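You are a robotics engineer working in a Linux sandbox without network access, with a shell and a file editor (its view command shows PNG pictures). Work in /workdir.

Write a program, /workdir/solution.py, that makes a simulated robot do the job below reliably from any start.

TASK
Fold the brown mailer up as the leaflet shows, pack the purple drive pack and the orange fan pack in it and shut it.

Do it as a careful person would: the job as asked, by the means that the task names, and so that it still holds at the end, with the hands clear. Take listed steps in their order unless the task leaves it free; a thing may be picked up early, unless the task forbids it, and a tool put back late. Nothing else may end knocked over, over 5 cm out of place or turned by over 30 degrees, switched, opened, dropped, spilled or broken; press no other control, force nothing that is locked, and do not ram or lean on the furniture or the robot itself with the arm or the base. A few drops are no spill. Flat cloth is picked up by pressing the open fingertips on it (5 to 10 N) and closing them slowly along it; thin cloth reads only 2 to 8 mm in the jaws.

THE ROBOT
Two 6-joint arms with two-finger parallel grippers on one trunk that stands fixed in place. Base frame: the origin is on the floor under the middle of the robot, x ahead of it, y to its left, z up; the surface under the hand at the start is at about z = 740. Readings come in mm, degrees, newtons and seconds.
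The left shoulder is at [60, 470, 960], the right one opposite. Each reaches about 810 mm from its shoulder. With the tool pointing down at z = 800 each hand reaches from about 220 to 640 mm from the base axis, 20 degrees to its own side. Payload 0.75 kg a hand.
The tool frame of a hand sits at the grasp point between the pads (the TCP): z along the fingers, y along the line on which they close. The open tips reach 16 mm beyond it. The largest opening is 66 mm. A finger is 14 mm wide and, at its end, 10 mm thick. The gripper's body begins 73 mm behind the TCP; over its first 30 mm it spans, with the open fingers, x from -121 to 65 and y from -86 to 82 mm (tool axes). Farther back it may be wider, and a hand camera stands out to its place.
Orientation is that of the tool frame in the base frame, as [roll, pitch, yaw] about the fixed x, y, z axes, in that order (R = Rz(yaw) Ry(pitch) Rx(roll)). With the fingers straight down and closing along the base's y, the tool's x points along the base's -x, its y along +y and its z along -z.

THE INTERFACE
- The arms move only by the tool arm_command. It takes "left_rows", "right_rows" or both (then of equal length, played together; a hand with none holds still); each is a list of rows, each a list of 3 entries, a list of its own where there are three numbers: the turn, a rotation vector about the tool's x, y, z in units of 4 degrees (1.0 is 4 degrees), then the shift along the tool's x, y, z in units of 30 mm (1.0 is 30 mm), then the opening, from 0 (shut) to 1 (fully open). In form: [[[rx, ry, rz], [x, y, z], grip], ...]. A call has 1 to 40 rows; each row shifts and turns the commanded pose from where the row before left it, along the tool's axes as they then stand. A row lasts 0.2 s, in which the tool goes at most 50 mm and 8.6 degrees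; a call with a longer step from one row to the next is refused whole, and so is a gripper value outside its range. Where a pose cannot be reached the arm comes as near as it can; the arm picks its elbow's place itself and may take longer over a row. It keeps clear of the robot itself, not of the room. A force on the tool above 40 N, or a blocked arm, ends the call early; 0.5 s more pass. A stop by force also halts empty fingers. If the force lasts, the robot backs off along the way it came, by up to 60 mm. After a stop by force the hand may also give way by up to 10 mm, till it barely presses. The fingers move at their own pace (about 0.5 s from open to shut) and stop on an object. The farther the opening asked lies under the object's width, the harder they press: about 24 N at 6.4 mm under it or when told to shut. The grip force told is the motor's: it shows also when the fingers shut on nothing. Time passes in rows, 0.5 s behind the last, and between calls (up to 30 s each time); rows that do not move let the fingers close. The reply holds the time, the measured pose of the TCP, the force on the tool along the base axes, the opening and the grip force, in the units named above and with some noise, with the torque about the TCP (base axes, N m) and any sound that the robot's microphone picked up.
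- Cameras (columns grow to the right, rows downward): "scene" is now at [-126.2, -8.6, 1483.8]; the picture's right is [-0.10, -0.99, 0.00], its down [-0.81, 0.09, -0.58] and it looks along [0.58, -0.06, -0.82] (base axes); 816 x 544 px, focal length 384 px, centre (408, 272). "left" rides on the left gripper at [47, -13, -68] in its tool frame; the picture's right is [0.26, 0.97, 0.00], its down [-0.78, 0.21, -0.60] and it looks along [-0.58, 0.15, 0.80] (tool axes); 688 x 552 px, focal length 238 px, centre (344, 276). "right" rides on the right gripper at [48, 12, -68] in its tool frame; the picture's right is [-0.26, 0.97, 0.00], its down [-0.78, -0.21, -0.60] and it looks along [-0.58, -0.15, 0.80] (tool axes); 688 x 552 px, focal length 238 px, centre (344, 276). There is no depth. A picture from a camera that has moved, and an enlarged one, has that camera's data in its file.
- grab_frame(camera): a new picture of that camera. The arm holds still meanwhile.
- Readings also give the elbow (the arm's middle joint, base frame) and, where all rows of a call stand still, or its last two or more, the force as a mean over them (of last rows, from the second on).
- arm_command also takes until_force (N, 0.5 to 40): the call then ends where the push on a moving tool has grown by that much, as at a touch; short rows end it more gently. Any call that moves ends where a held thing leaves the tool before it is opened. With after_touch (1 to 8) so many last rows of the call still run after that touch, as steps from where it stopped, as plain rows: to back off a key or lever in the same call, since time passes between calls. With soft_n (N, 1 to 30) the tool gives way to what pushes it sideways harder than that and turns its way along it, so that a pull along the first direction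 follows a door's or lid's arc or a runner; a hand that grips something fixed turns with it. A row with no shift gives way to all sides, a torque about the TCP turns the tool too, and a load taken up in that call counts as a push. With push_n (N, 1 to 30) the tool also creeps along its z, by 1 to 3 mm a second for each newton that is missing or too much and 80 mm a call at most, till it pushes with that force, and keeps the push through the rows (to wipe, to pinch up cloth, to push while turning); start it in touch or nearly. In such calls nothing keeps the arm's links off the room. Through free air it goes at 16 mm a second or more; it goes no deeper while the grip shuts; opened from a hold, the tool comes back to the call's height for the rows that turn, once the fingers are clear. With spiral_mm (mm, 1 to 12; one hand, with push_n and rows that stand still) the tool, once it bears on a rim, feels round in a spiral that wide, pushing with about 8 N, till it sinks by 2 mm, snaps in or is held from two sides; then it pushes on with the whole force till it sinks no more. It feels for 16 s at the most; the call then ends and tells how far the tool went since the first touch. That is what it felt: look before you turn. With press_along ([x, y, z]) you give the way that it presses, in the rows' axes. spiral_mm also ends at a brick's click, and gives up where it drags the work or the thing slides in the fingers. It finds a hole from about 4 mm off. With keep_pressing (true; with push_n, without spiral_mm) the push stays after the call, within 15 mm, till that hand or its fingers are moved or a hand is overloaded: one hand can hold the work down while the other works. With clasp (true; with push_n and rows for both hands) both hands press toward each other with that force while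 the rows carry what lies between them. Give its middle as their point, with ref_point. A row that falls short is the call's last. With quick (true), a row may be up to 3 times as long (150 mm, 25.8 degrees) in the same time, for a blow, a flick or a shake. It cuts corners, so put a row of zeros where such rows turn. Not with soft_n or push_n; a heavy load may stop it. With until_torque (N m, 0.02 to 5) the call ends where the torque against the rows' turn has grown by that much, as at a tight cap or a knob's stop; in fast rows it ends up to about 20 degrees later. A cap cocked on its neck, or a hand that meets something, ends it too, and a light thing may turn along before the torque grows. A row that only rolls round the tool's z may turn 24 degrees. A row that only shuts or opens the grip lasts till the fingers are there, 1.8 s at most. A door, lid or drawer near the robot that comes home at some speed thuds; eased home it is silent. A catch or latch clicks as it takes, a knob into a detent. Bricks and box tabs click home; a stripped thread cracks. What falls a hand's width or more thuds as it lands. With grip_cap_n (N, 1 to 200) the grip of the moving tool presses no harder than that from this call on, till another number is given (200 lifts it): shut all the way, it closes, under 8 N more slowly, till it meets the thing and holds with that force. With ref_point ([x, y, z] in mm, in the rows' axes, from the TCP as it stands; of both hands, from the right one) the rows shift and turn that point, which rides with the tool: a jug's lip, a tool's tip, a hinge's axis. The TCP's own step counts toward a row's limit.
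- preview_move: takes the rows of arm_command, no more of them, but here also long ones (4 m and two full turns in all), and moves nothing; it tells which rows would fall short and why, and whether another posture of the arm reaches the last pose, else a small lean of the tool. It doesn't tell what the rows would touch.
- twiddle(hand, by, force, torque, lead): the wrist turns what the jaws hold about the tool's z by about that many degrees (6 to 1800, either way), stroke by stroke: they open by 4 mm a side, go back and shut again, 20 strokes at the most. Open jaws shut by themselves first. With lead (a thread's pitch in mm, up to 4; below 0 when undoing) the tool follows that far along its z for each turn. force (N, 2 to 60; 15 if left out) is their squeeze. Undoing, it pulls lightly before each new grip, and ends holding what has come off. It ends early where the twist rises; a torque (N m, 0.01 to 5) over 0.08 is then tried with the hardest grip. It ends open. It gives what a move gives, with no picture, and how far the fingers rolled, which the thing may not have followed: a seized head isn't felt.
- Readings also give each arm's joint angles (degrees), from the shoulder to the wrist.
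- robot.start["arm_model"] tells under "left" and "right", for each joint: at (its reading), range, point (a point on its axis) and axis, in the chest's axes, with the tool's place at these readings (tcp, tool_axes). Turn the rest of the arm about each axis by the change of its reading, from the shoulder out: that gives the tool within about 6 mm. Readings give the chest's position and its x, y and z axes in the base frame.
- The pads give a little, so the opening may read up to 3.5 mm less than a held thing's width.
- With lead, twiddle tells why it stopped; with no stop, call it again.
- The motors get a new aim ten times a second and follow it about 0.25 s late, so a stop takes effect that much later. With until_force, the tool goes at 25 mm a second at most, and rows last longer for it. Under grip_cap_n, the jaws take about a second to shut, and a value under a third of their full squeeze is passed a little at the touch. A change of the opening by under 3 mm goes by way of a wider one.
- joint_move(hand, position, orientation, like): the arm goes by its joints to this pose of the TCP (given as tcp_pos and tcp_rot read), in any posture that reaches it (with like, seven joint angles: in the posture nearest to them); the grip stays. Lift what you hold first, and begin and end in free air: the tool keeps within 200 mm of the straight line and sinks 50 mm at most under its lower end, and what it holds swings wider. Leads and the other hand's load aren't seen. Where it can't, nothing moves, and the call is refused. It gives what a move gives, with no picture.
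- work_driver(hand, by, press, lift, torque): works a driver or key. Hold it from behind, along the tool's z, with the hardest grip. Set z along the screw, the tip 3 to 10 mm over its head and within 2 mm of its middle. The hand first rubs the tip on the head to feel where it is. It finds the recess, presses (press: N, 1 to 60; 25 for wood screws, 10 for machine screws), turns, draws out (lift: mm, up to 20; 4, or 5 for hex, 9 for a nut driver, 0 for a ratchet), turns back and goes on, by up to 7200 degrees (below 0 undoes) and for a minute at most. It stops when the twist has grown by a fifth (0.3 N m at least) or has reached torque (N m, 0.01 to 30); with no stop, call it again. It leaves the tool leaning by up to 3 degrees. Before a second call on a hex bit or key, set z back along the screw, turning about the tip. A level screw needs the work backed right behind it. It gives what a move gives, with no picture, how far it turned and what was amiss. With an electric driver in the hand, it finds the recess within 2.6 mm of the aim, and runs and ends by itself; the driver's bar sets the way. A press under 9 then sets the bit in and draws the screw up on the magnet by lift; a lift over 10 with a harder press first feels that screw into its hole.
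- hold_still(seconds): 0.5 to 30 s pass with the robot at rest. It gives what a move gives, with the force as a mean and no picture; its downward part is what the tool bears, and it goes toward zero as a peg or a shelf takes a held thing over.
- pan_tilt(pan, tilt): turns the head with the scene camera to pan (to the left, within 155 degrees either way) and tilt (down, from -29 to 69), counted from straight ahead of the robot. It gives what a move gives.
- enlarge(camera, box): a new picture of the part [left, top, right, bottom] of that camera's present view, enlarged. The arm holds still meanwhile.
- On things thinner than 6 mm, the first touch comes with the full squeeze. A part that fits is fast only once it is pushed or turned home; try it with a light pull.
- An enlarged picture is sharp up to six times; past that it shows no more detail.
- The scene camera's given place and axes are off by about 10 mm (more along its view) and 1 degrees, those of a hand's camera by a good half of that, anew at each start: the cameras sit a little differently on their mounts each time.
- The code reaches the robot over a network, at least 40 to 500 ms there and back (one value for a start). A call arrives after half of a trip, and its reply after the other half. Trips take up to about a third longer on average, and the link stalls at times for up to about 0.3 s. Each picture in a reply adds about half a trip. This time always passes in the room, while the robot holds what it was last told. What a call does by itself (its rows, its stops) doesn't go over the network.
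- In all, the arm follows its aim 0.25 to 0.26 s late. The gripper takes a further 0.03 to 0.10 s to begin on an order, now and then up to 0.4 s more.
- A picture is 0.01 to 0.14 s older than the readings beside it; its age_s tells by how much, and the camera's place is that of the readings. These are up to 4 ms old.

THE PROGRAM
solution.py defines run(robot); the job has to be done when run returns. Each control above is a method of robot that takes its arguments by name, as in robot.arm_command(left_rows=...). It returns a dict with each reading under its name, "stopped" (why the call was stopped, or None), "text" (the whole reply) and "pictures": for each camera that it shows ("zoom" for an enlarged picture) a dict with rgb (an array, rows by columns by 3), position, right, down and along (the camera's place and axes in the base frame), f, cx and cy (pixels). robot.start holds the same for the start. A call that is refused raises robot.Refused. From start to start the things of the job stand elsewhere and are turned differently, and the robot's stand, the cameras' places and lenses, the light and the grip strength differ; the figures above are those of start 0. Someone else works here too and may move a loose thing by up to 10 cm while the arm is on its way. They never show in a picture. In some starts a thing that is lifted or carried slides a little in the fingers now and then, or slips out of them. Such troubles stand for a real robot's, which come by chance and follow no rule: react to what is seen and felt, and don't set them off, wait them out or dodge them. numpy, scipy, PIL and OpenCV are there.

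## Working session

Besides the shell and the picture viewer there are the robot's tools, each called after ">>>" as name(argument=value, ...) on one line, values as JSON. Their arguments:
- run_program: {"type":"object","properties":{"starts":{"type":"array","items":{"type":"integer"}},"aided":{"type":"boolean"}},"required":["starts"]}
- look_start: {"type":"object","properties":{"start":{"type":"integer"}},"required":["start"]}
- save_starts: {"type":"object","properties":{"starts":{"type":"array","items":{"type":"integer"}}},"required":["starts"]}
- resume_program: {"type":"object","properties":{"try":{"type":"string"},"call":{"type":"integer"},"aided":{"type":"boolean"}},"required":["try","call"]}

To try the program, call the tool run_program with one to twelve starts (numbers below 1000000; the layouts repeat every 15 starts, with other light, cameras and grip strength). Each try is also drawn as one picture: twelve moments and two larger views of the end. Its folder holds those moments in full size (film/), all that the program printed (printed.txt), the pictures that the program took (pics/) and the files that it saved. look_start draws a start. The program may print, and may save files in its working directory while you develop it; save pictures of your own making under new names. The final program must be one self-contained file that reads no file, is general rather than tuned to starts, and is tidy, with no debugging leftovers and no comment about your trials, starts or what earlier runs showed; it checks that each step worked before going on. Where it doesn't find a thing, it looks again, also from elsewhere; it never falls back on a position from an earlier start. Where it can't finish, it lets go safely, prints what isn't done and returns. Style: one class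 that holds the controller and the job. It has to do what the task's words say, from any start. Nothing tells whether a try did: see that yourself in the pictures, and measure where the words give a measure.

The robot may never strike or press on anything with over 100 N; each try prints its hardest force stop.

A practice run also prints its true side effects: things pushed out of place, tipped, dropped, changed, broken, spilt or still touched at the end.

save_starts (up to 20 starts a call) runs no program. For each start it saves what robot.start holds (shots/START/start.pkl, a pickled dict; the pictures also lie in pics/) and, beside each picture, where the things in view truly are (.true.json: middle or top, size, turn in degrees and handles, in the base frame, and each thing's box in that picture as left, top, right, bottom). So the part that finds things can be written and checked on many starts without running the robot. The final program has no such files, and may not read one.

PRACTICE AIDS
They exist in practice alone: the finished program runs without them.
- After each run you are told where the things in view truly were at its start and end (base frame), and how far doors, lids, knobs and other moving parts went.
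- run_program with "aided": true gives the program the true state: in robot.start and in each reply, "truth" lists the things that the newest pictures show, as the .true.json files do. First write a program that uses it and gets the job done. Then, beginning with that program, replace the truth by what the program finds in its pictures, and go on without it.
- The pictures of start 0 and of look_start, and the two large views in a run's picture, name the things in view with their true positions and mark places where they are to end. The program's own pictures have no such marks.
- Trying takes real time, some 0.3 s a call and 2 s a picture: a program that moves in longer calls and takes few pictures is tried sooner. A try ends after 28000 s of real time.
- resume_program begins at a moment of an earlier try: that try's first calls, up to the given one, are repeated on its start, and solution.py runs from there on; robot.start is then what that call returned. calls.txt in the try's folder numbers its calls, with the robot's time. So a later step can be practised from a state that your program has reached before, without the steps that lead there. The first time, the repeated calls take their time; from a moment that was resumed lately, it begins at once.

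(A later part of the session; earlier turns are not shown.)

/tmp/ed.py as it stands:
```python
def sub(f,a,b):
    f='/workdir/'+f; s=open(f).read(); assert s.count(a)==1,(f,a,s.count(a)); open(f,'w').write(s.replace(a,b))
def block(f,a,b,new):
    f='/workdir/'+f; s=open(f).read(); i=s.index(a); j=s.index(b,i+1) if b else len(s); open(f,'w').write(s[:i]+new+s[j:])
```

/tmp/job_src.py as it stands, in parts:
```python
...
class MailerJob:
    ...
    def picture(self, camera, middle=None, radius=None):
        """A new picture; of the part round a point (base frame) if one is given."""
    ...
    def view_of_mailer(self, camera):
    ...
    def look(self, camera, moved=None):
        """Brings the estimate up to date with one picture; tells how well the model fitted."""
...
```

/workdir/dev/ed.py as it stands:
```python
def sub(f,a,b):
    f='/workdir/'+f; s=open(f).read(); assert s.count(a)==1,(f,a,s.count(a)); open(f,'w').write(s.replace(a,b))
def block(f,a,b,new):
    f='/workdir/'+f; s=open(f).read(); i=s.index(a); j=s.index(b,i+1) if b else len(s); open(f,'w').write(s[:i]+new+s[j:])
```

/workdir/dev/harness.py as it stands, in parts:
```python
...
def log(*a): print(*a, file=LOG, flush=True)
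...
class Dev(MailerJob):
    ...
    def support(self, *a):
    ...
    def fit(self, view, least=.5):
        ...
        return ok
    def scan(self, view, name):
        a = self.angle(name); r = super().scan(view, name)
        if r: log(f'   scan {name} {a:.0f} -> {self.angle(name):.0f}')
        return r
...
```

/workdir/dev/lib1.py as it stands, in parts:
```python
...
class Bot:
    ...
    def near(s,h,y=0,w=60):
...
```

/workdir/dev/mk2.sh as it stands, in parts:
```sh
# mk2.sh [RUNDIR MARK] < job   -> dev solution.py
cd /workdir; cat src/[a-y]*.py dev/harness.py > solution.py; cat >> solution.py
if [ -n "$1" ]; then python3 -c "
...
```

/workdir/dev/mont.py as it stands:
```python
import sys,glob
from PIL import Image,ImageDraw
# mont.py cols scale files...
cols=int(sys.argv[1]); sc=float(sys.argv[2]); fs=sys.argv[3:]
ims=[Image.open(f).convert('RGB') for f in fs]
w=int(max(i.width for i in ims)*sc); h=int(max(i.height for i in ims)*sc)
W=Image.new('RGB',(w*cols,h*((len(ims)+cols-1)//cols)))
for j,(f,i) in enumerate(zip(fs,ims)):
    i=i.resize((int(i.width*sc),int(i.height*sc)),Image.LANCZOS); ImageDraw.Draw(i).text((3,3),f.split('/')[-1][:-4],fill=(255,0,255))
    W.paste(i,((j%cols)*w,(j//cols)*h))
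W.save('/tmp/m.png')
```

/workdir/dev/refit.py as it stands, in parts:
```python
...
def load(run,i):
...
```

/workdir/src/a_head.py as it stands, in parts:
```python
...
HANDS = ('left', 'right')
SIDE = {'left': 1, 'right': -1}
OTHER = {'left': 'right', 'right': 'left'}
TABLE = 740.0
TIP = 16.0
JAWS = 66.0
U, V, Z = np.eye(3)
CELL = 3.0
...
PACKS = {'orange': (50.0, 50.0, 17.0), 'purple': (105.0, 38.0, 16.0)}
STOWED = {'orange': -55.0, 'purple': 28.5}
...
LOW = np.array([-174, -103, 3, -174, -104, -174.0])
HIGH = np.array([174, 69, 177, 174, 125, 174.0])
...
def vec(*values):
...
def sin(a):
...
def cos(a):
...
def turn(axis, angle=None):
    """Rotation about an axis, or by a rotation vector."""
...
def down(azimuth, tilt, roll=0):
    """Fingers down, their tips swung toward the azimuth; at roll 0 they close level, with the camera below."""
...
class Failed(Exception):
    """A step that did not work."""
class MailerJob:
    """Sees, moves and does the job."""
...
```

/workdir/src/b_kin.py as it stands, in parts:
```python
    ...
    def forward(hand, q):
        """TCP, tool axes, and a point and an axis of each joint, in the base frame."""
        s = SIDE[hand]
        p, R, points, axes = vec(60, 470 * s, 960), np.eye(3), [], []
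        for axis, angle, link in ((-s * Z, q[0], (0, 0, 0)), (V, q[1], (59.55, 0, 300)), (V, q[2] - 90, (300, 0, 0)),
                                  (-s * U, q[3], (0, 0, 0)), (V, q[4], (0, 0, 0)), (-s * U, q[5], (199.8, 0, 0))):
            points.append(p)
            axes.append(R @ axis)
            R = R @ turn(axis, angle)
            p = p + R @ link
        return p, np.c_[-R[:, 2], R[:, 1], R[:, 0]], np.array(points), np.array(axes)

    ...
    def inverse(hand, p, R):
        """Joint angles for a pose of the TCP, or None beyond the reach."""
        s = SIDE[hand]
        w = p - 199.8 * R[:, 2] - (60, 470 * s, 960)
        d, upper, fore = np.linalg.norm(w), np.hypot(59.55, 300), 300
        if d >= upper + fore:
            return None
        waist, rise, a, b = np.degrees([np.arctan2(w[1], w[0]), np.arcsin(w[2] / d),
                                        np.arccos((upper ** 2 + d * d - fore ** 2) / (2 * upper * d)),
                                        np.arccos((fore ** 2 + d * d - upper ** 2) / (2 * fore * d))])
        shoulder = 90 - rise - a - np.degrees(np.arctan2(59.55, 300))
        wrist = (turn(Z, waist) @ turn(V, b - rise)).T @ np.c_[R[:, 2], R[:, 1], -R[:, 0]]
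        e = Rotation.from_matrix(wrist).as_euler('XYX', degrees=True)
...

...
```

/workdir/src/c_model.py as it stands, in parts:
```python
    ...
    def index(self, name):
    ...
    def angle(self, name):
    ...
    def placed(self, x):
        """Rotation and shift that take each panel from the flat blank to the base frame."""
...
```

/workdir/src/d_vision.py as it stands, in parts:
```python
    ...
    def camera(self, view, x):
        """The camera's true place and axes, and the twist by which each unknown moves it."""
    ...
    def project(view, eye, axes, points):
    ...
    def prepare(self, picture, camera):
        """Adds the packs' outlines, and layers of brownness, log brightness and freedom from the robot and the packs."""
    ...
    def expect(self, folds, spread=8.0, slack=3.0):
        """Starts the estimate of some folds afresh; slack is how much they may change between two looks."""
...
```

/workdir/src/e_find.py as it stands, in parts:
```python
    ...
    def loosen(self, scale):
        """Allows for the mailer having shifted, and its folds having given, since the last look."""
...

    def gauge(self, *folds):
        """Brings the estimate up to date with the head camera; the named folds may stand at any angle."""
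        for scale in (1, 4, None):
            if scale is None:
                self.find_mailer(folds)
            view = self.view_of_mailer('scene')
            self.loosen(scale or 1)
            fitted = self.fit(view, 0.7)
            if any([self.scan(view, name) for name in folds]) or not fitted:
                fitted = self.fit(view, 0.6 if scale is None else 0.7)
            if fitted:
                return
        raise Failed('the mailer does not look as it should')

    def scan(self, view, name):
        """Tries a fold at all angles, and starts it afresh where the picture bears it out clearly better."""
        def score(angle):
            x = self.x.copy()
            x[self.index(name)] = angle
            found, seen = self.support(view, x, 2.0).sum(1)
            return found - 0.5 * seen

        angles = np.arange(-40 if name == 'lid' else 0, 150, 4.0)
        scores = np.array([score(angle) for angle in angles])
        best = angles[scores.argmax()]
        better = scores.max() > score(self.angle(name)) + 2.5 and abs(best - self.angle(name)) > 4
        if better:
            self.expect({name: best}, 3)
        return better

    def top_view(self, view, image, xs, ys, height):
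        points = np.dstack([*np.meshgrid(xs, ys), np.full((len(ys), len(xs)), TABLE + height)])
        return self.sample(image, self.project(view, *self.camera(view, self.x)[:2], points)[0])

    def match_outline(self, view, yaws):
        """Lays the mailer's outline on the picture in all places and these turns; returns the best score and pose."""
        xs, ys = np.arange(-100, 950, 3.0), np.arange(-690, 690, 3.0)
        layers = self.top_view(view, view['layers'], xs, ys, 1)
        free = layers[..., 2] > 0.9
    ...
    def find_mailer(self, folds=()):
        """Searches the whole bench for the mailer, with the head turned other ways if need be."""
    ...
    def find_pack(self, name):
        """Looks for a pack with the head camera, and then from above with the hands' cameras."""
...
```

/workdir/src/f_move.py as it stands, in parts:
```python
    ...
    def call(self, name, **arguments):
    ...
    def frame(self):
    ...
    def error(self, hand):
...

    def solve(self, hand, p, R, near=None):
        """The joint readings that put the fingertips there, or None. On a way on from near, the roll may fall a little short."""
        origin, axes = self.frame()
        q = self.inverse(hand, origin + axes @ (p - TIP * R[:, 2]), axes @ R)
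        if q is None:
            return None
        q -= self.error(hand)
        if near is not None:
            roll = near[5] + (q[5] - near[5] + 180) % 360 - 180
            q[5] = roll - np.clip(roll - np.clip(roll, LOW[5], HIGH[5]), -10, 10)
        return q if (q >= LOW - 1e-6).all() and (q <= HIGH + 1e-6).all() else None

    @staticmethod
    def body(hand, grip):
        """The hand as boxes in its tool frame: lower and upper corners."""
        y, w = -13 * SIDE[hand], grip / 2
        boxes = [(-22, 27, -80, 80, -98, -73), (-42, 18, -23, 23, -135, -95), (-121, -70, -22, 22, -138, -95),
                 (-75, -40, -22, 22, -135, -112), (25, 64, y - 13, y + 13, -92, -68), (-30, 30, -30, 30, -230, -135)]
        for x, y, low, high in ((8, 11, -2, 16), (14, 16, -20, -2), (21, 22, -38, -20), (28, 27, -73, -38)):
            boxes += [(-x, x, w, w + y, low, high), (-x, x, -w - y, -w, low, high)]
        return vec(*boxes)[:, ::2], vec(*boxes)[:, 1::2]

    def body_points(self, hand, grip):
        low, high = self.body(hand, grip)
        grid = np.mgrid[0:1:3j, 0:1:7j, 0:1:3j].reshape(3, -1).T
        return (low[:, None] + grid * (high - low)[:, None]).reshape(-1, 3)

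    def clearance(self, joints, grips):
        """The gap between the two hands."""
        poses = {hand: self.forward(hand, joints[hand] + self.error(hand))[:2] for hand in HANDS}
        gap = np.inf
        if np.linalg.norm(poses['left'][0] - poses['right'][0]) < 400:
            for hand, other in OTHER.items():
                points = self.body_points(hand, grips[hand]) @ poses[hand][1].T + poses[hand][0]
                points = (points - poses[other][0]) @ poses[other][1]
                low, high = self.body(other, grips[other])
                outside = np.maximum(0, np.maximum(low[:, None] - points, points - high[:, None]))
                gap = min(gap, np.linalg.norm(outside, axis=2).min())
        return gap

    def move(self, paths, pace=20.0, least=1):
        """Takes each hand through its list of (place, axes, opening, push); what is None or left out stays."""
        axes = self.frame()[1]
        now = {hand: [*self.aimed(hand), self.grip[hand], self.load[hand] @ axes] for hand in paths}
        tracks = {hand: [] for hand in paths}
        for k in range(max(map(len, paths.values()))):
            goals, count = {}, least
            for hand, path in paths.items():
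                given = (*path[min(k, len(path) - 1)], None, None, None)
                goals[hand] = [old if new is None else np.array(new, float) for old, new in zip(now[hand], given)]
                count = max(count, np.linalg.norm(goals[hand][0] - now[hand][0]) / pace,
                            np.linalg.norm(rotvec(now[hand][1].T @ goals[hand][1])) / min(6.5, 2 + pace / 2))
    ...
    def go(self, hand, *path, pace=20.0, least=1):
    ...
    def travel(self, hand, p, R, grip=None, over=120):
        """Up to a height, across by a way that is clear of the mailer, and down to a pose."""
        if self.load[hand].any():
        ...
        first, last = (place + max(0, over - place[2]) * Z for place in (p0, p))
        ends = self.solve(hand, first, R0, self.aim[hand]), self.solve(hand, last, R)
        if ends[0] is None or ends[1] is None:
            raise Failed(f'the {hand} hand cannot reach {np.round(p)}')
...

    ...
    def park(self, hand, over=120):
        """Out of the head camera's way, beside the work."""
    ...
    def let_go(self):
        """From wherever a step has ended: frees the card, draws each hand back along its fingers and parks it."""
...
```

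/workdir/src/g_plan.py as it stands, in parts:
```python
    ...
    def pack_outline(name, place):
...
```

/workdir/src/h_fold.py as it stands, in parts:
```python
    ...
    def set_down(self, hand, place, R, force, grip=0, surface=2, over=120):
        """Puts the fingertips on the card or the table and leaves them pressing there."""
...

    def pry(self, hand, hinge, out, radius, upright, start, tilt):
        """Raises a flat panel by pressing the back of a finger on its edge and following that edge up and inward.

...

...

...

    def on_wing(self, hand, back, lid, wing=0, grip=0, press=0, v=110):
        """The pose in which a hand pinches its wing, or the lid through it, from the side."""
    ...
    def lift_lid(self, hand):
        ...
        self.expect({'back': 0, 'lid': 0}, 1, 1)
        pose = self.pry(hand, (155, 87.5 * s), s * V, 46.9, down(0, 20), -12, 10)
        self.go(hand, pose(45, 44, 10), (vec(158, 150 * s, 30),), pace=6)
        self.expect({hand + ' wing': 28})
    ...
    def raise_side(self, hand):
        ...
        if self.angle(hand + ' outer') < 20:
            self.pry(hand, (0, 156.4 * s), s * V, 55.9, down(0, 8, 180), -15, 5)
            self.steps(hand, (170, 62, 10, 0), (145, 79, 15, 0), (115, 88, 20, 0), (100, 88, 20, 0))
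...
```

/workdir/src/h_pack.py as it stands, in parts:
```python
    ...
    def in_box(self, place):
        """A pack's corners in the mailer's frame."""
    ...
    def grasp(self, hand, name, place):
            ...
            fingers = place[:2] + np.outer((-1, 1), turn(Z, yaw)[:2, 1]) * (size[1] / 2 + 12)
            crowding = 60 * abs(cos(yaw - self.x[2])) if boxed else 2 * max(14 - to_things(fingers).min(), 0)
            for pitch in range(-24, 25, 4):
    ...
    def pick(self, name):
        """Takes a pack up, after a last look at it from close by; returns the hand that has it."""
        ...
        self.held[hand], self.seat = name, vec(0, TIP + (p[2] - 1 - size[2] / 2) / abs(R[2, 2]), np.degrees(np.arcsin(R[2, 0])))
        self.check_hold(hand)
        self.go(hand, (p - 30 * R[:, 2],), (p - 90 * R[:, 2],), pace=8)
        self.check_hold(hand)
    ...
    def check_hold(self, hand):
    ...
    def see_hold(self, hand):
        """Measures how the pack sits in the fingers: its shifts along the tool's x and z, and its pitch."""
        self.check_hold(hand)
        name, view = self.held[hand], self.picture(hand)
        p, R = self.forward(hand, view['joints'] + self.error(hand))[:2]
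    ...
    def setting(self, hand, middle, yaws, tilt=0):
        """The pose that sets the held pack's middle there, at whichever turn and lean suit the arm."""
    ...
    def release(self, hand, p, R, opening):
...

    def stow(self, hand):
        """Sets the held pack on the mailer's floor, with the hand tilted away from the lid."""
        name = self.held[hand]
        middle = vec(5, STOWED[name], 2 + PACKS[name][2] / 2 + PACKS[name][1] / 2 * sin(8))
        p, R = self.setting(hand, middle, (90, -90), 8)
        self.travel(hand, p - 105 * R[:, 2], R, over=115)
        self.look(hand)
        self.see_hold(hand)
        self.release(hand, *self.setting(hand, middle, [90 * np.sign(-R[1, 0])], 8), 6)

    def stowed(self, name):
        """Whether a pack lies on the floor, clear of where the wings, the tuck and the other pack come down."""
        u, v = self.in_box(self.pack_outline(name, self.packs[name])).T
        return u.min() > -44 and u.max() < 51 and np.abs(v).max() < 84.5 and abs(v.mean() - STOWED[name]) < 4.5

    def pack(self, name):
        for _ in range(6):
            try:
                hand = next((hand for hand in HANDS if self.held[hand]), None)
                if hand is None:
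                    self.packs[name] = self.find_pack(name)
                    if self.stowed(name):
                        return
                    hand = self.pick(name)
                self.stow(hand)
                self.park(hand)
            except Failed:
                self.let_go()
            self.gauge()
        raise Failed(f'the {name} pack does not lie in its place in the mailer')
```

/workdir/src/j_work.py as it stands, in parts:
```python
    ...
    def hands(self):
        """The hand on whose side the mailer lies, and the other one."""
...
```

>>> resume_program(try="051_start3", call=85, aided=true)

```text
start 3: the program ran to its end; ended at 287 s after 33 calls; force stops 0; side effects: return box is still touched; return box front is still touched; picture: runs/052_start3/film.png
truly, at the start (base frame, mm): brown mailer middle [366.0, -50.0, 741.0], turned -93.0 degrees; purple drive pack middle [660.0, 277.0, 748.0], turned 158.0 degrees; brown mailer inside top [370.0, -50.0, 742.0], turned -93.0 degrees; orange fan pack middle [354.0, -324.0, 748.0], turned 33.0 degrees; brown mailer right inner wall middle [355.0, -234.0, 741.0], turned to -0.0 degrees (shut 90.0, open 0.0); brown mailer right wall top middle [357.0, -204.0, 741.0], turned to -0.0 degrees (shut 90.0, open 0.0); black adapter pack middle [475.0, -244.0, 748.0], turned -115.0 degrees; brown mailer right outer wall middle [359.0, -174.0, 741.0], turned to -0.0 degrees (shut 90.0, open 0.0); brown mailer right back ear middle [434.0, -169.0, 741.0], turned to 0.0 degrees (shut 90.0, open 0.0); brown mailer right front ear middle [285.0, -160.0, 741.0], turned to -0.0 degrees (shut 90.0, open 0.0); brown mailer right lid wing middle [512.0, -167.0,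 741.0], turned to 0.0 degrees (shut 90.0, open 0.0); blue processor pack middle [479.0, -361.0, 748.0], turned -91.0 degrees; brown mailer back wall middle [442.0, -55.0, 741.0], turned to -0.0 degrees (shut 90.0, open 0.0); brown mailer lid middle [518.0, -59.0, 741.0], turned to -0.0 degrees (shut 90.0, open 0.0); brown mailer front wall middle [290.0, -46.0, 741.0], turned to 0.0 degrees (shut 90.0, open 0.0); thumb nut middle [436.0, -477.0, 766.0], turned -90.0 degrees
truly, at the end (base frame, mm): brown mailer middle [398.0, -39.0, 741.0], turned -93.0 degrees; purple drive pack middle [660.0, 277.0, 748.0], turned 158.0 degrees; brown mailer inside top [402.0, -39.0, 742.0], turned -93.0 degrees; orange fan pack middle [354.0, -324.0, 748.0], turned 33.0 degrees; brown mailer front wall middle [374.0, -37.0, 754.0], turned to 152.5 degrees (shut 90.0, open 0.0); brown mailer back wall middle [475.0, -42.0, 741.0], turned to 0.1 degrees (shut 90.0, open 0.0); brown mailer left front ear middle [372.0, 73.0, 764.0], turned to -36.7 degrees (shut 90.0, open 0.0); brown mailer left outer wall middle [404.0, 85.0, 741.0], turned to 0.0 degrees (shut 90.0, open 0.0); brown mailer right back ear middle [467.0, -156.0, 741.0], turned to 0.1 degrees (shut 90.0, open 0.0); brown mailer lid middle [550.0, -46.0, 741.0], turned to -0.1 degrees (shut 90.0, open 0.0); brown mailer right outer wall middle [392.0, -162.0, 741.0], turned to 0.0 degrees (shut 90.0, open 0.0); brown mailer right front ear middle [362.0, -147.0, 764.0], turned to -36.7 degrees (shut 90.0, open 0.0); brown mailer left wall top middle [405.0, 115.0, 741.0], turned to -0.0 degrees (shut 90.0, open 0.0); brown mailer left back ear middle [478.0, 72.0, 741.0], turned to 0.1 degrees (shut 90.0, open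 0.0); brown mailer right lid wing middle [546.0, -154.0, 741.0], turned to 0.0 degrees (shut 90.0, open 0.0); brown mailer right wall top middle [391.0, -193.0, 741.0], turned to -0.0 degrees (shut 90.0, open 0.0)
truly, parts that move: brown mailer right inner wall turns from 90 (shut) to 0 (open) degrees: -0 at the start, -0 to -0 on the way, -0 at the end; brown mailer right wall top turns from 90 (shut) to 0 (open) degrees: -0 at the start, -0 to -0 on the way, -0 at the end; brown mailer right outer wall turns from 90 (shut) to 0 (open) degrees: -0 at the start, -0 to 0.1 on the way, 0 at the end; brown mailer right back ear turns from 90 (shut) to 0 (open) degrees: 0 at the start, 0 to 0.1 on the way, 0.1 at the end; brown mailer right front ear turns from 90 (shut) to 0 (open) degrees: -0 at the start, -36.7 to -0 on the way, -36.7 at the end; brown mailer right lid wing turns from 90 (shut) to 0 (open) degrees: 0 at the start, 0 to 0.1 on the way, 0 at the end; brown mailer back wall turns from 90 (shut) to 0 (open) degrees: -0 at the start, -0 to 0.2 on the way, 0.1 at the end; brown mailer lid turns from 90 (shut) to 0 (open) degrees: -0 at the start, -0.1 to -0 on the way, -0.1 at the end
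```

```bash
cd /workdir; cut -c1-190 runs/052_start3/log.txt | tail -26; ls runs/052_start3/pics; python3 dev/mont.py 2 0.8 runs/052_start3/pics/*zoom.png
```

```text
#103 v18 scene 0.67/245 pose[396.6 -40.1  -3.4] d[ 0.1  0.  -0. ] | base[1 2 1] 0 | EST F=16 Lfe=-2 Rfe=-2
#103 v19 left 0.19/23 NOFIT pose[396.6 -40.1  -3.4] d[0. 0. 0.] | base[1 2 1] 0 | EST F=16 Lfe=-2 Rfe=-2
#104 l[-119   30    6] e[ 0.9 -1.5  0.1] F[ 3 -5  4] w0.0 H[0 0 0][ 1 1 13] | base[1 1 1] 0
#105 l[-119   30    4] e[ 0.9 -1.6  1.5] F[1 0 9] w0.0 | 
#106 l[-113   30    4] e[ 7.3 -1.2  1.3] F[-4  0  4] w0.0 | 
#107 l[-87  30  42] e[ 2.5 -0.  -2.5] F[ 1 -3  0] w0.0 | 
#108 l[-59  30  42] e[-0.4 -0.5 -1.6] F[-1  0  0] w0.0 | 
#109 l[-48  30  40] e[-0.6 -1.7 -2.2] F[ 2 -3 -1] w0.0 | base[1 1 1] 0 F=106
105 11.125528308189667 [0.2, -0.2, 15.3] [0.1, -0.03, -0.02] [190.5, 253.2, 1133.2] [261.1, -311.7, 1123.9]
#110 l[-38  30  36] e[-2.5 -2.1  0.3] F[ 2 -4  1] w0.0 | base[1 1 1] 0 F=119
120 10.040536144278311 [0.8, -0.1, 13.6] [0.08, -0.04, -0.06] [195.7, 252.6, 1127.3] [261.1, -311.7, 1123.9]
#111 l[-33  30  32] e[-1.9 -2.   0.3] F[0 1 0] w0.0 | base[1 1 1] 0 F=129
128 12.37792983521571 [0.9, 0.3, 15.1] [0.07, -0.01, -0.01] [197.1, 253.5, 1125.7] [261.1, -311.7, 1123.9]
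#112 | base[1 1 1] 0
#113 l[-29  30  29] e[-1.3 -1.8 -0. ] F[-2  2  0] w0.0 | base[1 1 1] 0 F=138
135 14.902499007474432 [1.2, -1.0, 14.4] [0.08, 0.01, -0.04] [199.3, 248.4, 1117.9] [261.1, -311.7, 1123.9]
#114 l[-25  30  25] e[-1.  -2.9  0.3] F[-1  2  2] w0.0 | base[1 1 1] 0 F=144 Lfe=-17 Rfe=-17
142 17.756149289335767 [0.8, 0.5, 15.0] [0.11, 0.01, -0.06] [202.9, 249.9, 1116.7] [261.1, -311.7, 1123.9]
#115 | base[1 1 1] 0
#116 l[-23  30  21] e[-3.  -2.7  2.9] F[-6  4  3] w0.0 | base[1 1 1] 0 Lfe=-21 Rfe=-21
148 20.43192968717726 [1.0, 0.2, 14.5] [0.09, 0.02, -0.03] [202.9, 249.9, 1116.7] [261.1, -311.7, 1123.9]
#117 l[-21  30  18] e[-3.9 -2.7  5.1] F[-8  6  3] w0.0 | base[1 1 1] 0 F=148 Lfe=-27 Rfe=-27
154 23.288982178131803 [1.6, 0.7, 14.4] [0.09, -0.01, 0.03] [206.1, 248.3, 1115.9] [261.1, -311.7, 1123.9]
#118 l[-19  30  14] e[-3.6 -3.1  6.1] F[-5  5  6] w0.0 | base[1 1 1] 0 F=152 Lfe=-36 Rfe=-36
160 26.296004297232315 [0.9, 0.1, 13.8] [0.09, -0.01, -0.03] [205.4, 245.6, 1112.4] [261.1, -311.7, 1123.9]
== end call 118 t=287
111_zoom.json
111_zoom.png
114_right.json
114_right.png
115_zoom.json
115_zoom.png
116_zoom.json
116_zoom.png
117_scene.json
117_scene.png
118_zoom.json
118_zoom.png
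119_zoom.json
119_zoom.png
125_left.json
125_left.png
126_zoom.json
126_zoom.png
127_zoom.json
127_zoom.png
128_scene.json
128_scene.png
129_zoom.json
129_zoom.png
130_zoom.json
130_zoom.png
140_zoom.json
140_zoom.png
143_zoom.json
143_zoom.png
```

```bash
cd /workdir; cut -c1-150 runs/052_start3/log.txt | head -24; sed -n '96,102p' runs/051_start3/calls.txt | cut -c1-250; python3 dev/mont.py 2 0.8 runs/052_start3/pics/14[03]_zoom.png runs/052_start3/v000.jpg runs/052_start3/v002.jpg
```

```text
#88 v0 right 0.50/117 NOFIT pose[397.2 -38.1  -3.3] d[0. 0. 0.] | base[2 0 1] 0 F=89 Lfe=-13 Rfe=-13 | EST F=14 Lfe=-2 Rfe=-2
#89 v1 scene 0.65/270 NOFIT pose[397.2 -38.1  -3.3] d[0. 0. 0.] | base[2 0 1] 0 | EST F=14 Lfe=-2 Rfe=-2
#89 v2 scene 0.65/270 NOFIT pose[397.2 -38.1  -3.3] d[0. 0. 0.] | base[2 0 1] 0 | EST F=14 Lfe=-2 Rfe=-2
#90 v3 scene 0.65/270 NOFIT pose[397.2 -38.1  -3.3] d[0. 0. 0.] | base[2 0 1] 0 | EST F=14 Lfe=-2 Rfe=-2
#90 v4 scene 0.65/270 NOFIT pose[397.2 -38.1  -3.3] d[0. 0. 0.] | base[2 0 1] 0 | EST F=14 Lfe=-2 Rfe=-2
#91 v5 scene 0.66/279 pose[396.8 -39.8  -3.4] d[-1.2  2.2 -0.4] | base[2 2 1] 0 | EST F=17 Lfe=-2 Rfe=-2
#92 v6 scene 0.65/271 pose[397.2 -39.5  -3.4] d[0.4 0.3 0. ] | base[2 2 1] 0 | EST F=16 Lfe=-2 Rfe=-2
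#93 v7 scene 0.65/269 NOFIT pose[397.2 -39.5  -3.4] d[0. 0. 0.] | base[2 2 1] 0 | EST F=16 Lfe=-2 Rfe=-2
#93 v8 scene 0.65/269 pose[397.4 -39.4  -3.4] d[0.1 0.1 0. ] | base[2 2 1] 0 | EST F=16 Lfe=-2 Rfe=-2
#93 v9 right 0.50/117 NOFIT pose[397.4 -39.4  -3.4] d[0. 0. 0.] | base[2 2 1] 0 | EST F=16 Lfe=-2 Rfe=-2
#94 r[40  0  8] e[ 1.   0.9 -0.2] F[ 3  2 -1] w0.0 | 
#95 r[40  0  7] e[0.4 0.  0. ] F[ 3  3 14] w0.0 | base[1 1 1] 0
#98 v10 left 0.20/22 NOFIT pose[397.4 -39.4  -3.4] d[0. 0. 0.] | base[1 1 1] 0 | EST F=16 Lfe=-2 Rfe=-2
#99 v11 scene 0.67/246 NOFIT pose[397.4 -39.4  -3.4] d[0. 0. 0.] | base[1 1 1] 0 | EST F=16 Lfe=-2 Rfe=-2
#99 v12 scene 0.67/246 NOFIT pose[397.4 -39.4  -3.4] d[0. 0. 0.] | base[1 1 1] 0 | EST F=16 Lfe=-2 Rfe=-2
#100 v13 scene 0.67/245 NOFIT pose[397.4 -39.4  -3.4] d[0. 0. 0.] | base[1 1 1] 0 | EST F=16 Lfe=-2 Rfe=-2
#100 v14 scene 0.67/245 NOFIT pose[397.4 -39.4  -3.4] d[0. 0. 0.] | base[1 1 1] 0 | EST F=16 Lfe=-2 Rfe=-2
#101 v15 scene 0.69/233 pose[396.1 -40.1  -3.4] d[-1.9  1.9 -0.4] | base[2 2 1] 0 | EST F=17 Lfe=-2 Rfe=-2
#102 v16 scene 0.67/246 pose[396.5 -40.1  -3.4] d[ 0.4 -0.  -0. ] | base[1 2 1] 0 | EST F=16 Lfe=-2 Rfe=-2
#103 v17 scene 0.67/245 NOFIT pose[396.5 -40.1  -3.4] d[0. 0. 0.] | base[1 2 1] 0 | EST F=16 Lfe=-2 Rfe=-2
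#103 v18 scene 0.67/245 pose[396.6 -40.1  -3.4] d[ 0.1  0.  -0. ] | base[1 2 1] 0 | EST F=16 Lfe=-2 Rfe=-2
#103 v19 left 0.19/23 NOFIT pose[396.6 -40.1  -3.4] d[0. 0. 0.] | base[1 2 1] 0 | EST F=16 Lfe=-2 Rfe=-2
#104 l[-119   30    6] e[ 0.9 -1.5  0.1] F[ 3 -5  4] w0.0 H[0 0 0][ 1 1 13] | base[1 1 1] 0
#105 l[-119   30    4] e[ 0.9 -1.6  1.5] F[1 0 9] w0.0 | 
96 258.4 s arm_command
97 260.7 s arm_command
98 265.3 s arm_command
99 268.2 s arm_command
100 271.9 s arm_command
101 274.2 s arm_command
102 276.9 s arm_command
```

View /tmp/m.png

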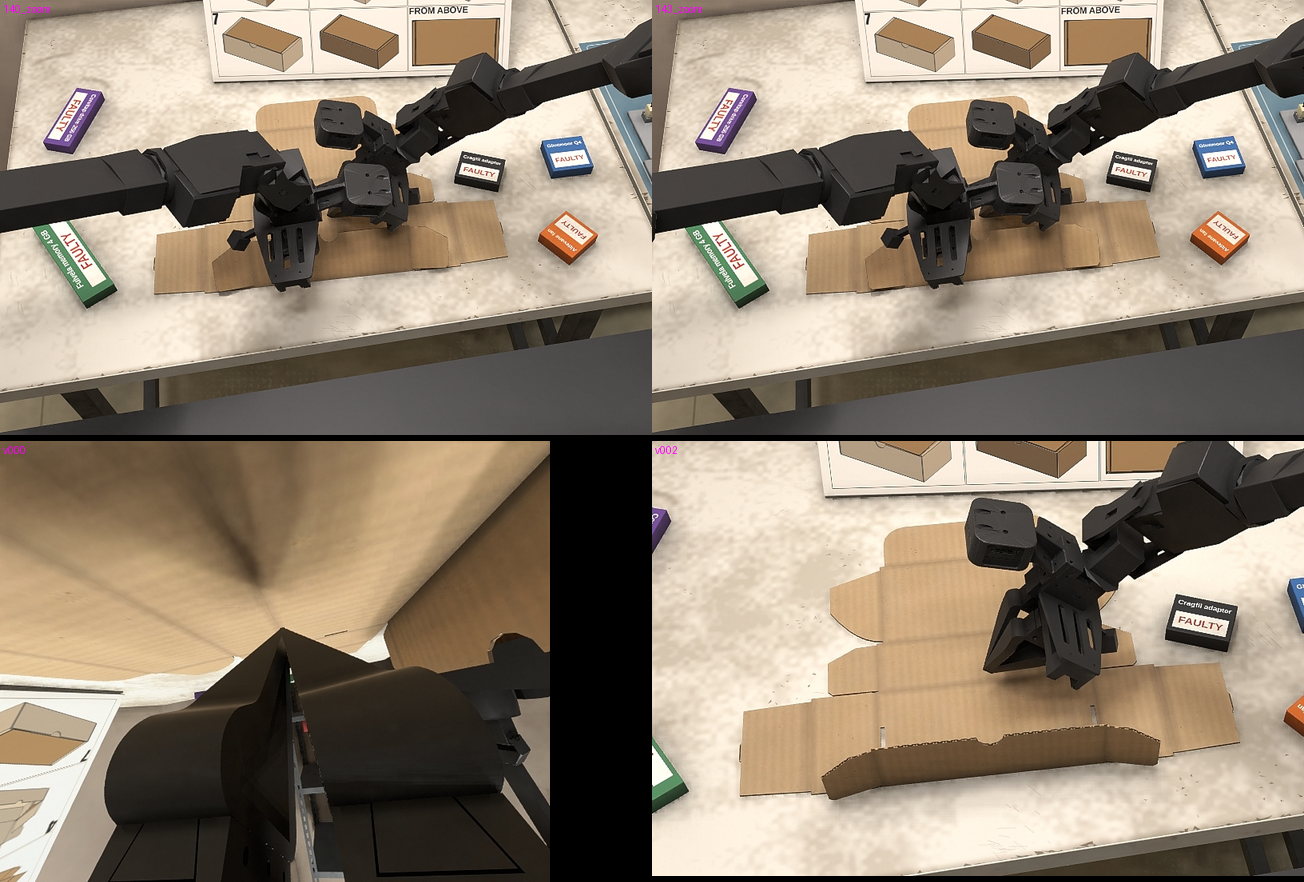

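```bash
cd /workdir; cat dev/refit.py; cat > /tmp/e.py <<'E'
exec(open('/workdir/dev/ed.py').read())
block('src/f_move.py','    def solve(self','    @staticmethod\n    def body(','''    def solve(self, hand, p, R, near=None):
        """The joint readings that put the fingertips there, or None.

        On a way on from the joints near, the hand may lean or roll a little off where the arm's range ends.
        """
        origin, axes = self.frame()
        p, R = origin + axes @ p, axes @ R
        if near is not None:
            arm = p - (WRIST + TIP) * R[:, 2] - (60, 470 * SIDE[hand], 960)
            length = np.linalg.norm(arm)
            R = turn(np.cross(R[:, 2], arm / length), np.degrees(np.clip(length - 598, 0, 35) / (WRIST + TIP))) @ R
        q = self.inverse(hand, p - TIP * R[:, 2], R)
        if q is None:
            return None
        q -= self.error(hand)
        if near is not None:
            roll = near[5] + (q[5] - near[5] + 180) % 360 - 180
            q[5] = roll - np.clip(roll - np.clip(roll, LOW[5], HIGH[5]), -10, 10)
        return q if (q >= LOW - 1e-6).all() and (q <= HIGH + 1e-6).all() else None

''')
sub('src/f_move.py','self.solve(hand, last, R)\n','self.solve(hand, last, R, np.zeros(6))\n')
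sub('src/a_head.py','TIP = 16.0\n','TIP = 16.0\nWRIST = 199.8\n')
sub('src/b_kin.py','(199.8, 0, 0)','(WRIST, 0, 0)')
sub('src/b_kin.py','p - 199.8 *','p - WRIST *')
block('src/h_fold.py','    def pry(','    def on_wing(','''    @staticmethod
    def behind(hinge, out, upright):
        """A function that gives the pose with a finger's leading corner at an angle and a distance from a hinge."""
        def pose(angle, distance, lean, push=0.0, press=0.0):
            swing = turn(np.cross(Z, out), lean)
            corner = vec(*hinge, 0) + distance * (out * cos(angle) + Z * sin(angle))
            return corner + swing @ (10 * out + 7 * abs(upright[2, 0]) * Z), swing @ upright, None, -push * out - press * Z
        return pose

    def pry(self, hand, pose, radius, start, tilt):
        """Raises a flat panel by pressing the back of a finger on its edge and following that edge up and inward.

        The hand leans outward by start at first and by tilt at the end.
        """
        self.set_down(hand, *pose(0, radius + 6, start)[:2], 4, surface=0, over=90)
        push = 8 + 2 * self.effort
        self.go(hand, pose(0, radius, start, push, 3), pace=1.5)
        self.go(hand, pose(4, radius, start, push, -2), *[pose(a, radius, start, push - (push - 5.5) * a / 25) for a in (11, 18, 25)],
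                pose(35, radius, 0.6 * start, 4), pose(45, radius - 1, 0, 3), pose(56, radius - 5, tilt, 1.5), pace=4)

    def raise_front(self, hand):
        """Raises the front wall and over-bends it, while the other hand holds the floor down."""
        s = SIDE[hand]
        pose = self.behind((-48.5, 30 * s), -U, down(-90 * s, 8))
        self.set_down(OTHER[hand], (40, -5 * s), down(90 * s, 42), 15)
        if self.angle('front') < 35:
            self.pry(hand, pose, 55.8, -20, 5)
        else:
            self.travel(hand, *pose(20, 62, -12)[:2], 0, over=90)
            self.go(hand, pose(25, 48, -8), pose(45, 45, 0), pace=5)
        self.go(hand, pose(70, 45, 5), pose(90, 42, 5), pace=4)
        self.go(hand, *[pose(a, 42, 10) for a in (105, 120, 135, 145, 153)], pace=4)
        self.call('hold_still', seconds=20)
        self.go(hand, *[pose(a, 42, 5) for a in (145, 130, 110, 90, 70)], pace=8)
        self.expect({'front': 86, 'left front ear': -12, 'right front ear': -12}, (8, 5, 5), (3, 1, 1))
        self.park(hand, 90)
        self.park(OTHER[hand])

''')
sub('src/h_fold.py','''        pose = self.pry(hand, (155, 87.5 * s), s * V, 46.9, down(0, 20), -12, 10)
''','''        pose = self.behind((155, 87.5 * s), s * V, down(0, 20))
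        self.pry(hand, pose, 46.9, -12, 10)
''')
sub('src/h_fold.py','self.pry(hand, (0, 156.4 * s), s * V, 55.9, down(0, 8, 180), -15, 5)','self.pry(hand, self.behind((0, 156.4 * s), s * V, down(0, 8, 180)), 55.9, -15, 5)')
# packing
sub('src/h_pack.py','60 * abs(cos(yaw - self.x[2])) if boxed','60 * abs(sin(yaw - self.x[2])) if boxed')
block('src/h_pack.py','    def stow(','\0' if 0 else None,'''    def stow(self, hand):
        """Sets the held pack on the mailer's floor, with the hand tilted away from the lid.

        The fingers fit between the front and back walls only round the narrow pack. The other is set down lengthwise.
        """
        name = self.held[hand]
        narrow = PACKS[name][1] < 45
        middle = vec(5, STOWED[name] if narrow else -20, 2 + PACKS[name][2] / 2 + PACKS[name][1] / 2 * sin(8))
        p, R = self.setting(hand, middle, (90, -90) if narrow else (180,), 8)
        self.travel(hand, p - 105 * R[:, 2], R, over=115)
        self.look(hand)
        self.check_hold(hand)
        if narrow:
            self.see_hold(hand)
        self.release(hand, *self.setting(hand, middle, [90 * np.sign(-R[1, 0]) if narrow else 180], 8), 6)

    def shove(self, hand, name):
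        """Slides a pack along the floor to its place at the right wall, with both fingertips against its side."""
        u, v = self.in_box(self.pack_outline(name, self.packs[name])).T
        R = turn(V, -6) @ down(90, 0)
        start = vec(np.clip(u.mean(), -6, 10), v.max() + 20, 8)
        self.travel(hand, start - 70 * R[:, 2], R, 16, over=115)
        self.look(hand)
        self.go(hand, (start - 20 * R[:, 2], R), (start,), pace=10)
        self.go(hand, (vec(start[0], STOWED[name] + PACKS[name][1] / 2 + 7, 8),), pace=3)
        self.go(hand, (start,), (start - 100 * R[:, 2],), pace=12)

    def stowed(self, name):
        """Whether a pack lies on the floor, clear of where the wings, the tuck and the other pack come down."""
        u, v = self.in_box(self.pack_outline(name, self.packs[name])).T
        return u.min() > -44 and u.max() < 51 and np.abs(v).max() < 84.5 and abs(v.mean() - STOWED[name]) < 4.5

    def pack(self, name):
        for _ in range(7):
            try:
                hand = next((hand for hand in HANDS if self.held[hand]), None)
                if hand is None:
                    self.packs[name] = self.find_pack(name)
                    if self.stowed(name):
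                        return
                u, v = self.in_box(self.packs[name][:2])
                if hand is None and name == 'orange' and -16 < u < 25 and -70 < v < 25:
                    hand = 'right'
                    self.shove(hand, name)
                else:
                    hand = hand or self.pick(name)
                    self.stow(hand)
                self.park(hand)
            except Failed:
                self.let_go()
            self.gauge()
        raise Failed(f'the {name} pack does not lie in its place in the mailer')
''')
sub('src/h_pack.py','''        self.check_hold(hand)
        name, view = self.held[hand], self.picture(hand)''','''        name, view = self.held[hand], self.picture(hand)''')
E
python3 /tmp/e.py; cat > /tmp/q.py <<'E'
import pickle,numpy as np
np.set_printoptions(precision=0,suppress=True,linewidth=160)
exec(''.join(open(f'/workdir/src/{f}').read() for f in sorted(__import__('os').listdir('/workdir/src')) if f[0]!='z'))
S=pickle.load(open('/workdir/shots/0/start.pkl','rb'))
j=MailerJob(type('R',(),dict(start=S)))
for P in ((342,90,4),(375,95,7),(414,72,7),(375,20,0),(407,-50,-4),(342,-50,4)):
    j.x[:3]=P; print(P,[ (y, j.solve('right',vec(5,-20,8),turn(V,-8)@down(y,0),np.zeros(6))) for y in (90,-90,180)])
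E
python3 /tmp/q.py
```

```text
exec(open('/workdir/dev/off.py').read())
S=pickle.load(open('/workdir/shots/8/start.pkl','rb'))
def load(run,i):
    d=sorted(glob.glob(f'/workdir/runs/{run}*'))[-1]; v=pickle.load(open(d+'/views.pkl','rb'))[i]
    j=new(S); j.mounts=v['mounts']; j.x,j.P=v['x0'].copy(),v['P0'].copy()
    w=j.prepare(dict(v,rgb=cv2.imread(d+f'/v{i:03d}.jpg')[:,:,::-1]),v['camera']); w['joints']=v['joints']
    return j,w
(342, 90, 4) [(90, array([ 64.,  69.,  31.,  -7.,  76., -28.])), (-90, array([ 64.,  69.,  31.,  -7.,  76., 152.])), (180, array([  64.,   69.,   31.,   -7.,   76., -118.]))]
(375, 95, 7) [(90, None), (-90, None), (180, None)]
(414, 72, 7) [(90, None), (-90, None), (180, None)]
(375, 20, 0) [(90, array([ 58.,  55.,  60.,  -8.,  62., -28.])), (-90, array([ 58.,  55.,  60.,  -8.,  62., 152.])), (180, array([  58.,   55.,   60.,   -8.,   62., -118.]))]
(407, -50, -4) [(90, array([ 51.,  47.,  75.,  -8.,  54., -30.])), (-90, array([ 51.,  47.,  75.,  -8.,  54., 150.])), (180, array([  51.,   47.,   75.,   -8.,   54., -120.]))]
(342, -50, 4) [(90, array([ 57.,  41.,  88.,  -9.,  47., -31.])), (-90, array([ 57.,  41.,  88.,  -9.,  47., 149.])), (180, array([  57.,   41.,   88.,   -9.,   47., -121.]))]
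```

```bash
cd /workdir; cat > /tmp/e.py <<'E'
exec(open('/workdir/dev/ed.py').read())
sub('src/f_move.py','''            R = turn(np.cross(R[:, 2], arm / length), np.degrees(np.clip(length - 598, 0, 35) / (WRIST + TIP))) @ R
''','''            short = np.clip(length - 606 * cos(max(12 - np.degrees(arm[2] / length), 9)), 0, 35)
            R = turn(np.cross(R[:, 2], arm / length), np.degrees(short / (WRIST + TIP))) @ R
''')
sub('src/h_pack.py','if narrow else -20,','if narrow else -26,')
block('src/h_pack.py','    def shove(','    def stowed(','''    def shove(self, hand, name):
        """Slides a pack along the floor to its place at the right wall, with both fingertips against its side."""
        u, v = self.in_box(self.pack_outline(name, self.packs[name])).T
        R = turn(U, -8 * SIDE[hand]) @ turn(V, -6) @ down(-90 * SIDE[hand], 0)
        start = vec(np.clip(u.mean(), -6, 10), v.max() + 18, 11)
        self.travel(hand, start - 70 * R[:, 2], R, 16, over=115)
        self.look(hand)
        self.go(hand, (start - 20 * R[:, 2], R), (start,), pace=10)
        self.go(hand, (vec(start[0], STOWED[name] + PACKS[name][1] / 2 + 8, 11),), pace=3)
        self.go(hand, (start,), (start - 100 * R[:, 2],), pace=12)

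''')
sub('src/h_pack.py',"                    hand = 'right'\n","                    hand = self.hands()[0]\n")
block('src/d_vision.py','    def gauge(','\0' if 0 else None,'''    def gauge(self, *folds):
        """Brings the estimate up to date with the head camera; the named folds may stand at any angle."""
        for scale in (1, 4, None):
            if scale is None:
                self.find_mailer(folds)
            view = self.view_of_mailer('scene')
            self.loosen(scale or 1)
            fitted = self.fit(view, 0.7)
            if any([self.scan(view, {name: np.arange(0, 150, 4)}) for name in folds]) or not fitted:
                fitted = self.fit(view, 0.6 if scale is None else 0.7)
            if fitted:
                return
        raise Failed('the mailer does not look as it should')

    def likeness(self, view, x):
        """How well the picture bears out the model's edges, and that the model covers what is brown in it."""
        eye, axes = self.camera(view, x)[:2]
        brown, free = view['layers'][::4, ::4, 0], view['layers'][::4, ::4, 2]
        shape = np.zeros(brown.shape, np.uint8)
        for R, t, (_, _, outline) in zip(*self.placed(x), self.panels.values()):
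            pixels = self.project(view, eye, axes, np.c_[outline, np.ones(len(outline))] @ R.T + t)[0]
            cv2.fillPoly(shape, [np.int32(np.rint(np.clip(pixels, -4000, 4000) / 4))], 1)
        pixel = 4 * np.linalg.norm(self.frame()[0] - eye) / view['f']
        found, seen = self.support(view, x, 2.0).sum(1)
        return found - 0.5 * seen + (np.clip((brown - 0.17) / 0.1, -1, 1) * free)[shape > 0].sum() * pixel ** 2 / 150

    def scan(self, view, angles):
        """Tries folds at these angles, and starts them afresh where the picture bears them out clearly better."""
        where = [self.index(name) for name in angles]
        tries = np.tile(self.x, (np.prod([len(k) for k in angles.values()]), 1))
        tries[:, where] = np.stack(np.meshgrid(*angles.values()), -1).reshape(-1, len(where))
        scores = np.array([self.likeness(view, x) for x in tries])
        best = tries[scores.argmax(), where]
        better = scores.max() > self.likeness(view, self.x) + 2.5 and np.abs(best - self.x[where]).max() > 4
        if better:
            self.expect(dict(zip(angles, best)), 4)
        return better
''')
sub('dev/harness.py','''    def scan(self, view, name):
        a = self.angle(name); r = super().scan(view, name)
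        if r: log(f'   scan {name} {a:.0f} -> {self.angle(name):.0f}')''','''    def scan(self, view, angles):
        a = {n: self.angle(n) for n in angles}; r = super().scan(view, angles)
        if r: log('   scan', *[f'{n} {a[n]:.0f} -> {self.angle(n):.0f}' for n in a])''')
E
python3 /tmp/e.py; cat dev/off.py | head -30; cat > /tmp/t.py <<'E'
exec(open('/workdir/dev/refit.py').read())
import time
def test(run,i,angles):
    j,w=load(run,i); d=sorted(glob.glob(f'/workdir/runs/{run}*'))[-1]; v=pickle.load(open(d+'/views.pkl','rb'))[i]
    j.white=v['white']; w2=j.prepare(dict(v,rgb=w['rgb']),v['camera']); w['layers']=w2['layers']; j.x=v['x'].copy()
    t=time.time(); a=[round(j.angle(n)) for n in angles]; l0=j.likeness(w,j.x); r=j.scan(w,angles)
    b=w['layers'][...,0][w['layers'][...,2]>.9]
    print(run,i,v['camera'],a,'->',r,[round(j.angle(n)) for n in angles],'true',[v['A'].get(n) for n in angles],f'{l0:.1f} {j.likeness(w,j.x):.1f}',np.percentile(b,(10,30,50,70,90)).round(2),f'{time.time()-t:.1f}s')
LT={'lid':np.arange(-30,93,6),'tuck':np.arange(10,125,12)}
for run,i in (('051_start4',97),('051_start4',99),('051_start4',100),('051_start4',101),('051_start14',85),('051_start14',89),('051_start14',90),('051_start11',84),('051_start3',108),('051_start3',109)): test(run,i,LT)
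for i in (31,37,43): test('051_start3',i,{'front':np.arange(0,150,4)})
E
python3 /tmp/t.py; python3 dev/mont.py 2 0.8 runs/051_start14/v089.jpg runs/051_start4/v099.jpg
```

```text
import sys,glob,pickle,time,numpy as np,cv2
np.set_printoptions(precision=1,suppress=True,linewidth=200)
src=''.join(open(f).read() for f in sorted(glob.glob('/workdir/src/*.py')))
open('/tmp/job_src.py','w').write(src); exec(compile(src,'/tmp/job_src.py','exec'))
def new(start):
    return MailerJob(type('R',(),dict(start=start)))
def draw(j,view,x=None,x0=None,txt=''):
    im=np.ascontiguousarray(view['rgb']).copy(); im[view['layers'][...,2]<.5,2]=90
    if x0 is not None:
        for p in j.edges(view,x0)['pixels']: cv2.circle(im,tuple(np.rint(p).astype(int)),1,(0,0,255),-1)
    e=j.edges(view,j.x if x is None else x)
    if len(e['pixels'])>1:
        s,f=j.strengths(view,e,8)
        for p,o,k,w in zip(e['pixels'],e['outline'],s[:,6:11].max(1),e['weight']):
            if w>0: cv2.circle(im,tuple(np.rint(p).astype(int)),2 if k>.5 else 1,((0,200,0) if o else (0,220,255)) if k>.5 else (255,0,0),-1)
    cv2.putText(im,txt,(5,im.shape[0]-10),0,.8,(255,255,0),2); return im
def sheet(ims,cols=3,sc=.6,f='/tmp/m.png'):
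    w=int(816*sc); h=int(552*sc); W=np.zeros((h*((len(ims)+cols-1)//cols),w*cols,3),'u1')
    for i,im in enumerate(ims):
        im=cv2.resize(im,None,fx=sc,fy=sc,interpolation=cv2.INTER_AREA)[:h,:w]; W[i//cols*h:i//cols*h+im.shape[0],i%cols*w:i%cols*w+im.shape[1]]=im
    cv2.imwrite(f,W[:,:,::-1])Traceback (most recent call last):
  File "/tmp/e.py", line 20, in <module>
    block('src/d_vision.py','    def gauge(','\0' if 0 else None,'''    def gauge(self, *folds):
    ~~~~~^^^^^^^^^^^^^^^^^^^^^^^^^^^^^^^^^^^^^^^^^^^^^^^^^^^^^^^^^^^^^^^^^^^^^^^^^^^^^^^^^^^^^^^
            """Brings the estimate up to date with the head camera; the named folds may stand at any angle."""
            ^^^^^^^^^^^^^^^^^^^^^^^^^^^^^^^^^^^^^^^^^^^^^^^^^^^^^^^^^^^^^^^^^^^^^^^^^^^^^^^^^^^^^^^^^^^^^^^^^^
    ...<34 lines>...
            return better
            ^^^^^^^^^^^^^
    ''')
    ^^^^
  File "<string>", line 4, in block
ValueError: substring not found
Traceback (most recent call last):
  File "/tmp/t.py", line 10, in <module>
    for run,i in (('051_start4',97),('051_start4',99),('051_start4',100),('051_start4',101),('051_start14',85),('051_start14',89),('051_start14',90),('051_start11',84),('051_start3',108),('051_start3',109)): test(run,i,LT)
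                                                                                                                                                                                                                ~~~~^^^^^^^^^^
  File "/tmp/t.py", line 6, in test
    t=time.time(); a=[round(j.angle(n)) for n in angles]; l0=j.likeness(w,j.x); r=j.scan(w,angles)
                                                             ^^^^^^^^^^
AttributeError: 'MailerJob' object has no attribute 'likeness'
```

View /tmp/m.png

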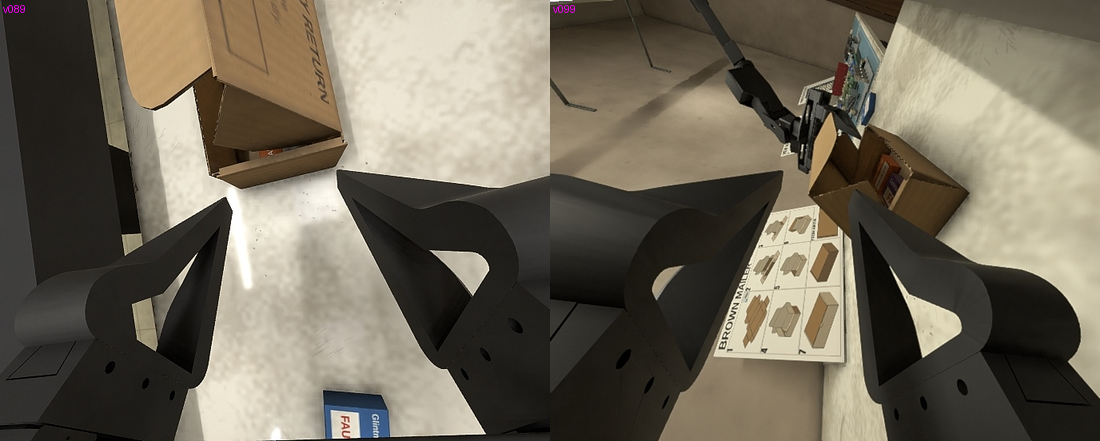

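```bash
cd /workdir; grep -n "def gauge\|def scan\|def top_view" src/*.py; python3 - <<'E'
s=open('/tmp/e.py').read()
i=s.index("block('src/d_vision.py'")
s="exec(open('/workdir/dev/ed.py').read())\n"+s[i:].replace("block('src/d_vision.py','    def gauge(','\\0' if 0 else None,","block('src/e_find.py','    def gauge(','    def top_view(',").replace("        return better\n'''","        return better\n\n'''")
exec(s)
E
python3 /tmp/t.py
```

```text
src/e_find.py:37:    def gauge(self, *folds):
src/e_find.py:51:    def scan(self, view, name):
src/e_find.py:67:    def top_view(self, view, image, xs, ys, height):
051_start4 97 scene [36, 67] -> True [36, 82] true [37.1, 68.1] 208.2 229.0 [-0.  -0.   0.   0.   0.4] 4.3s
051_start4 99 left [36, 55] -> True [36, 70] true [37.1, 68.1] 141.2 146.8 [-0.   0.   0.1  0.1  0.2] 3.8s
051_start4 100 scene [33, 59] -> False [33, 59] true [36.9, 58.9] 206.1 206.1 [-0.  -0.   0.   0.   0.4] 4.0s
051_start4 101 scene [90, 87] -> False [90, 87] true [59.9, 39.6] 256.0 256.0 [-0.  -0.   0.   0.   0.4] 4.5s
051_start14 85 scene [35, 64] -> True [66, 58] true [36.4, 70.3] 209.4 216.5 [-0.  -0.  -0.   0.   0.4] 4.7s
051_start14 89 right [39, 64] -> True [36, 70] true [36.4, 70.3] 385.6 388.7 [-0.   0.   0.   0.   0.5] 3.3s
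051_start14 90 scene [89, 87] -> False [89, 87] true [91.1, 88.4] 292.8 292.8 [-0.  -0.  -0.   0.   0.4] 4.5s
051_start11 84 scene [35, 64] -> True [66, 58] true [36.0, 69.8] 215.8 220.8 [-0.  -0.   0.   0.   0.4] 4.0s
051_start3 108 scene [37, 64] -> False [37, 64] true [37.6, 70.6] 193.7 193.7 [-0.   0.   0.   0.1  0.4] 4.2s
051_start3 109 scene [89, 87] -> False [89, 87] true [91.1, 88.4] 287.5 287.5 [-0.   0.   0.   0.1  0.4] 4.1s
051_start3 31 scene [88] -> True [16] true [16.6] 439.0 554.3 [0.  0.  0.1 0.3 0.3] 1.0s
051_start3 37 scene [14] -> True [88] true [76.8] 192.5 292.4 [-0.   0.   0.1  0.3  0.3] 1.1s
051_start3 43 scene [83] -> False [83] true [81.5] 554.7 554.7 [-0.   0.   0.1  0.3  0.3] 1.0s
```

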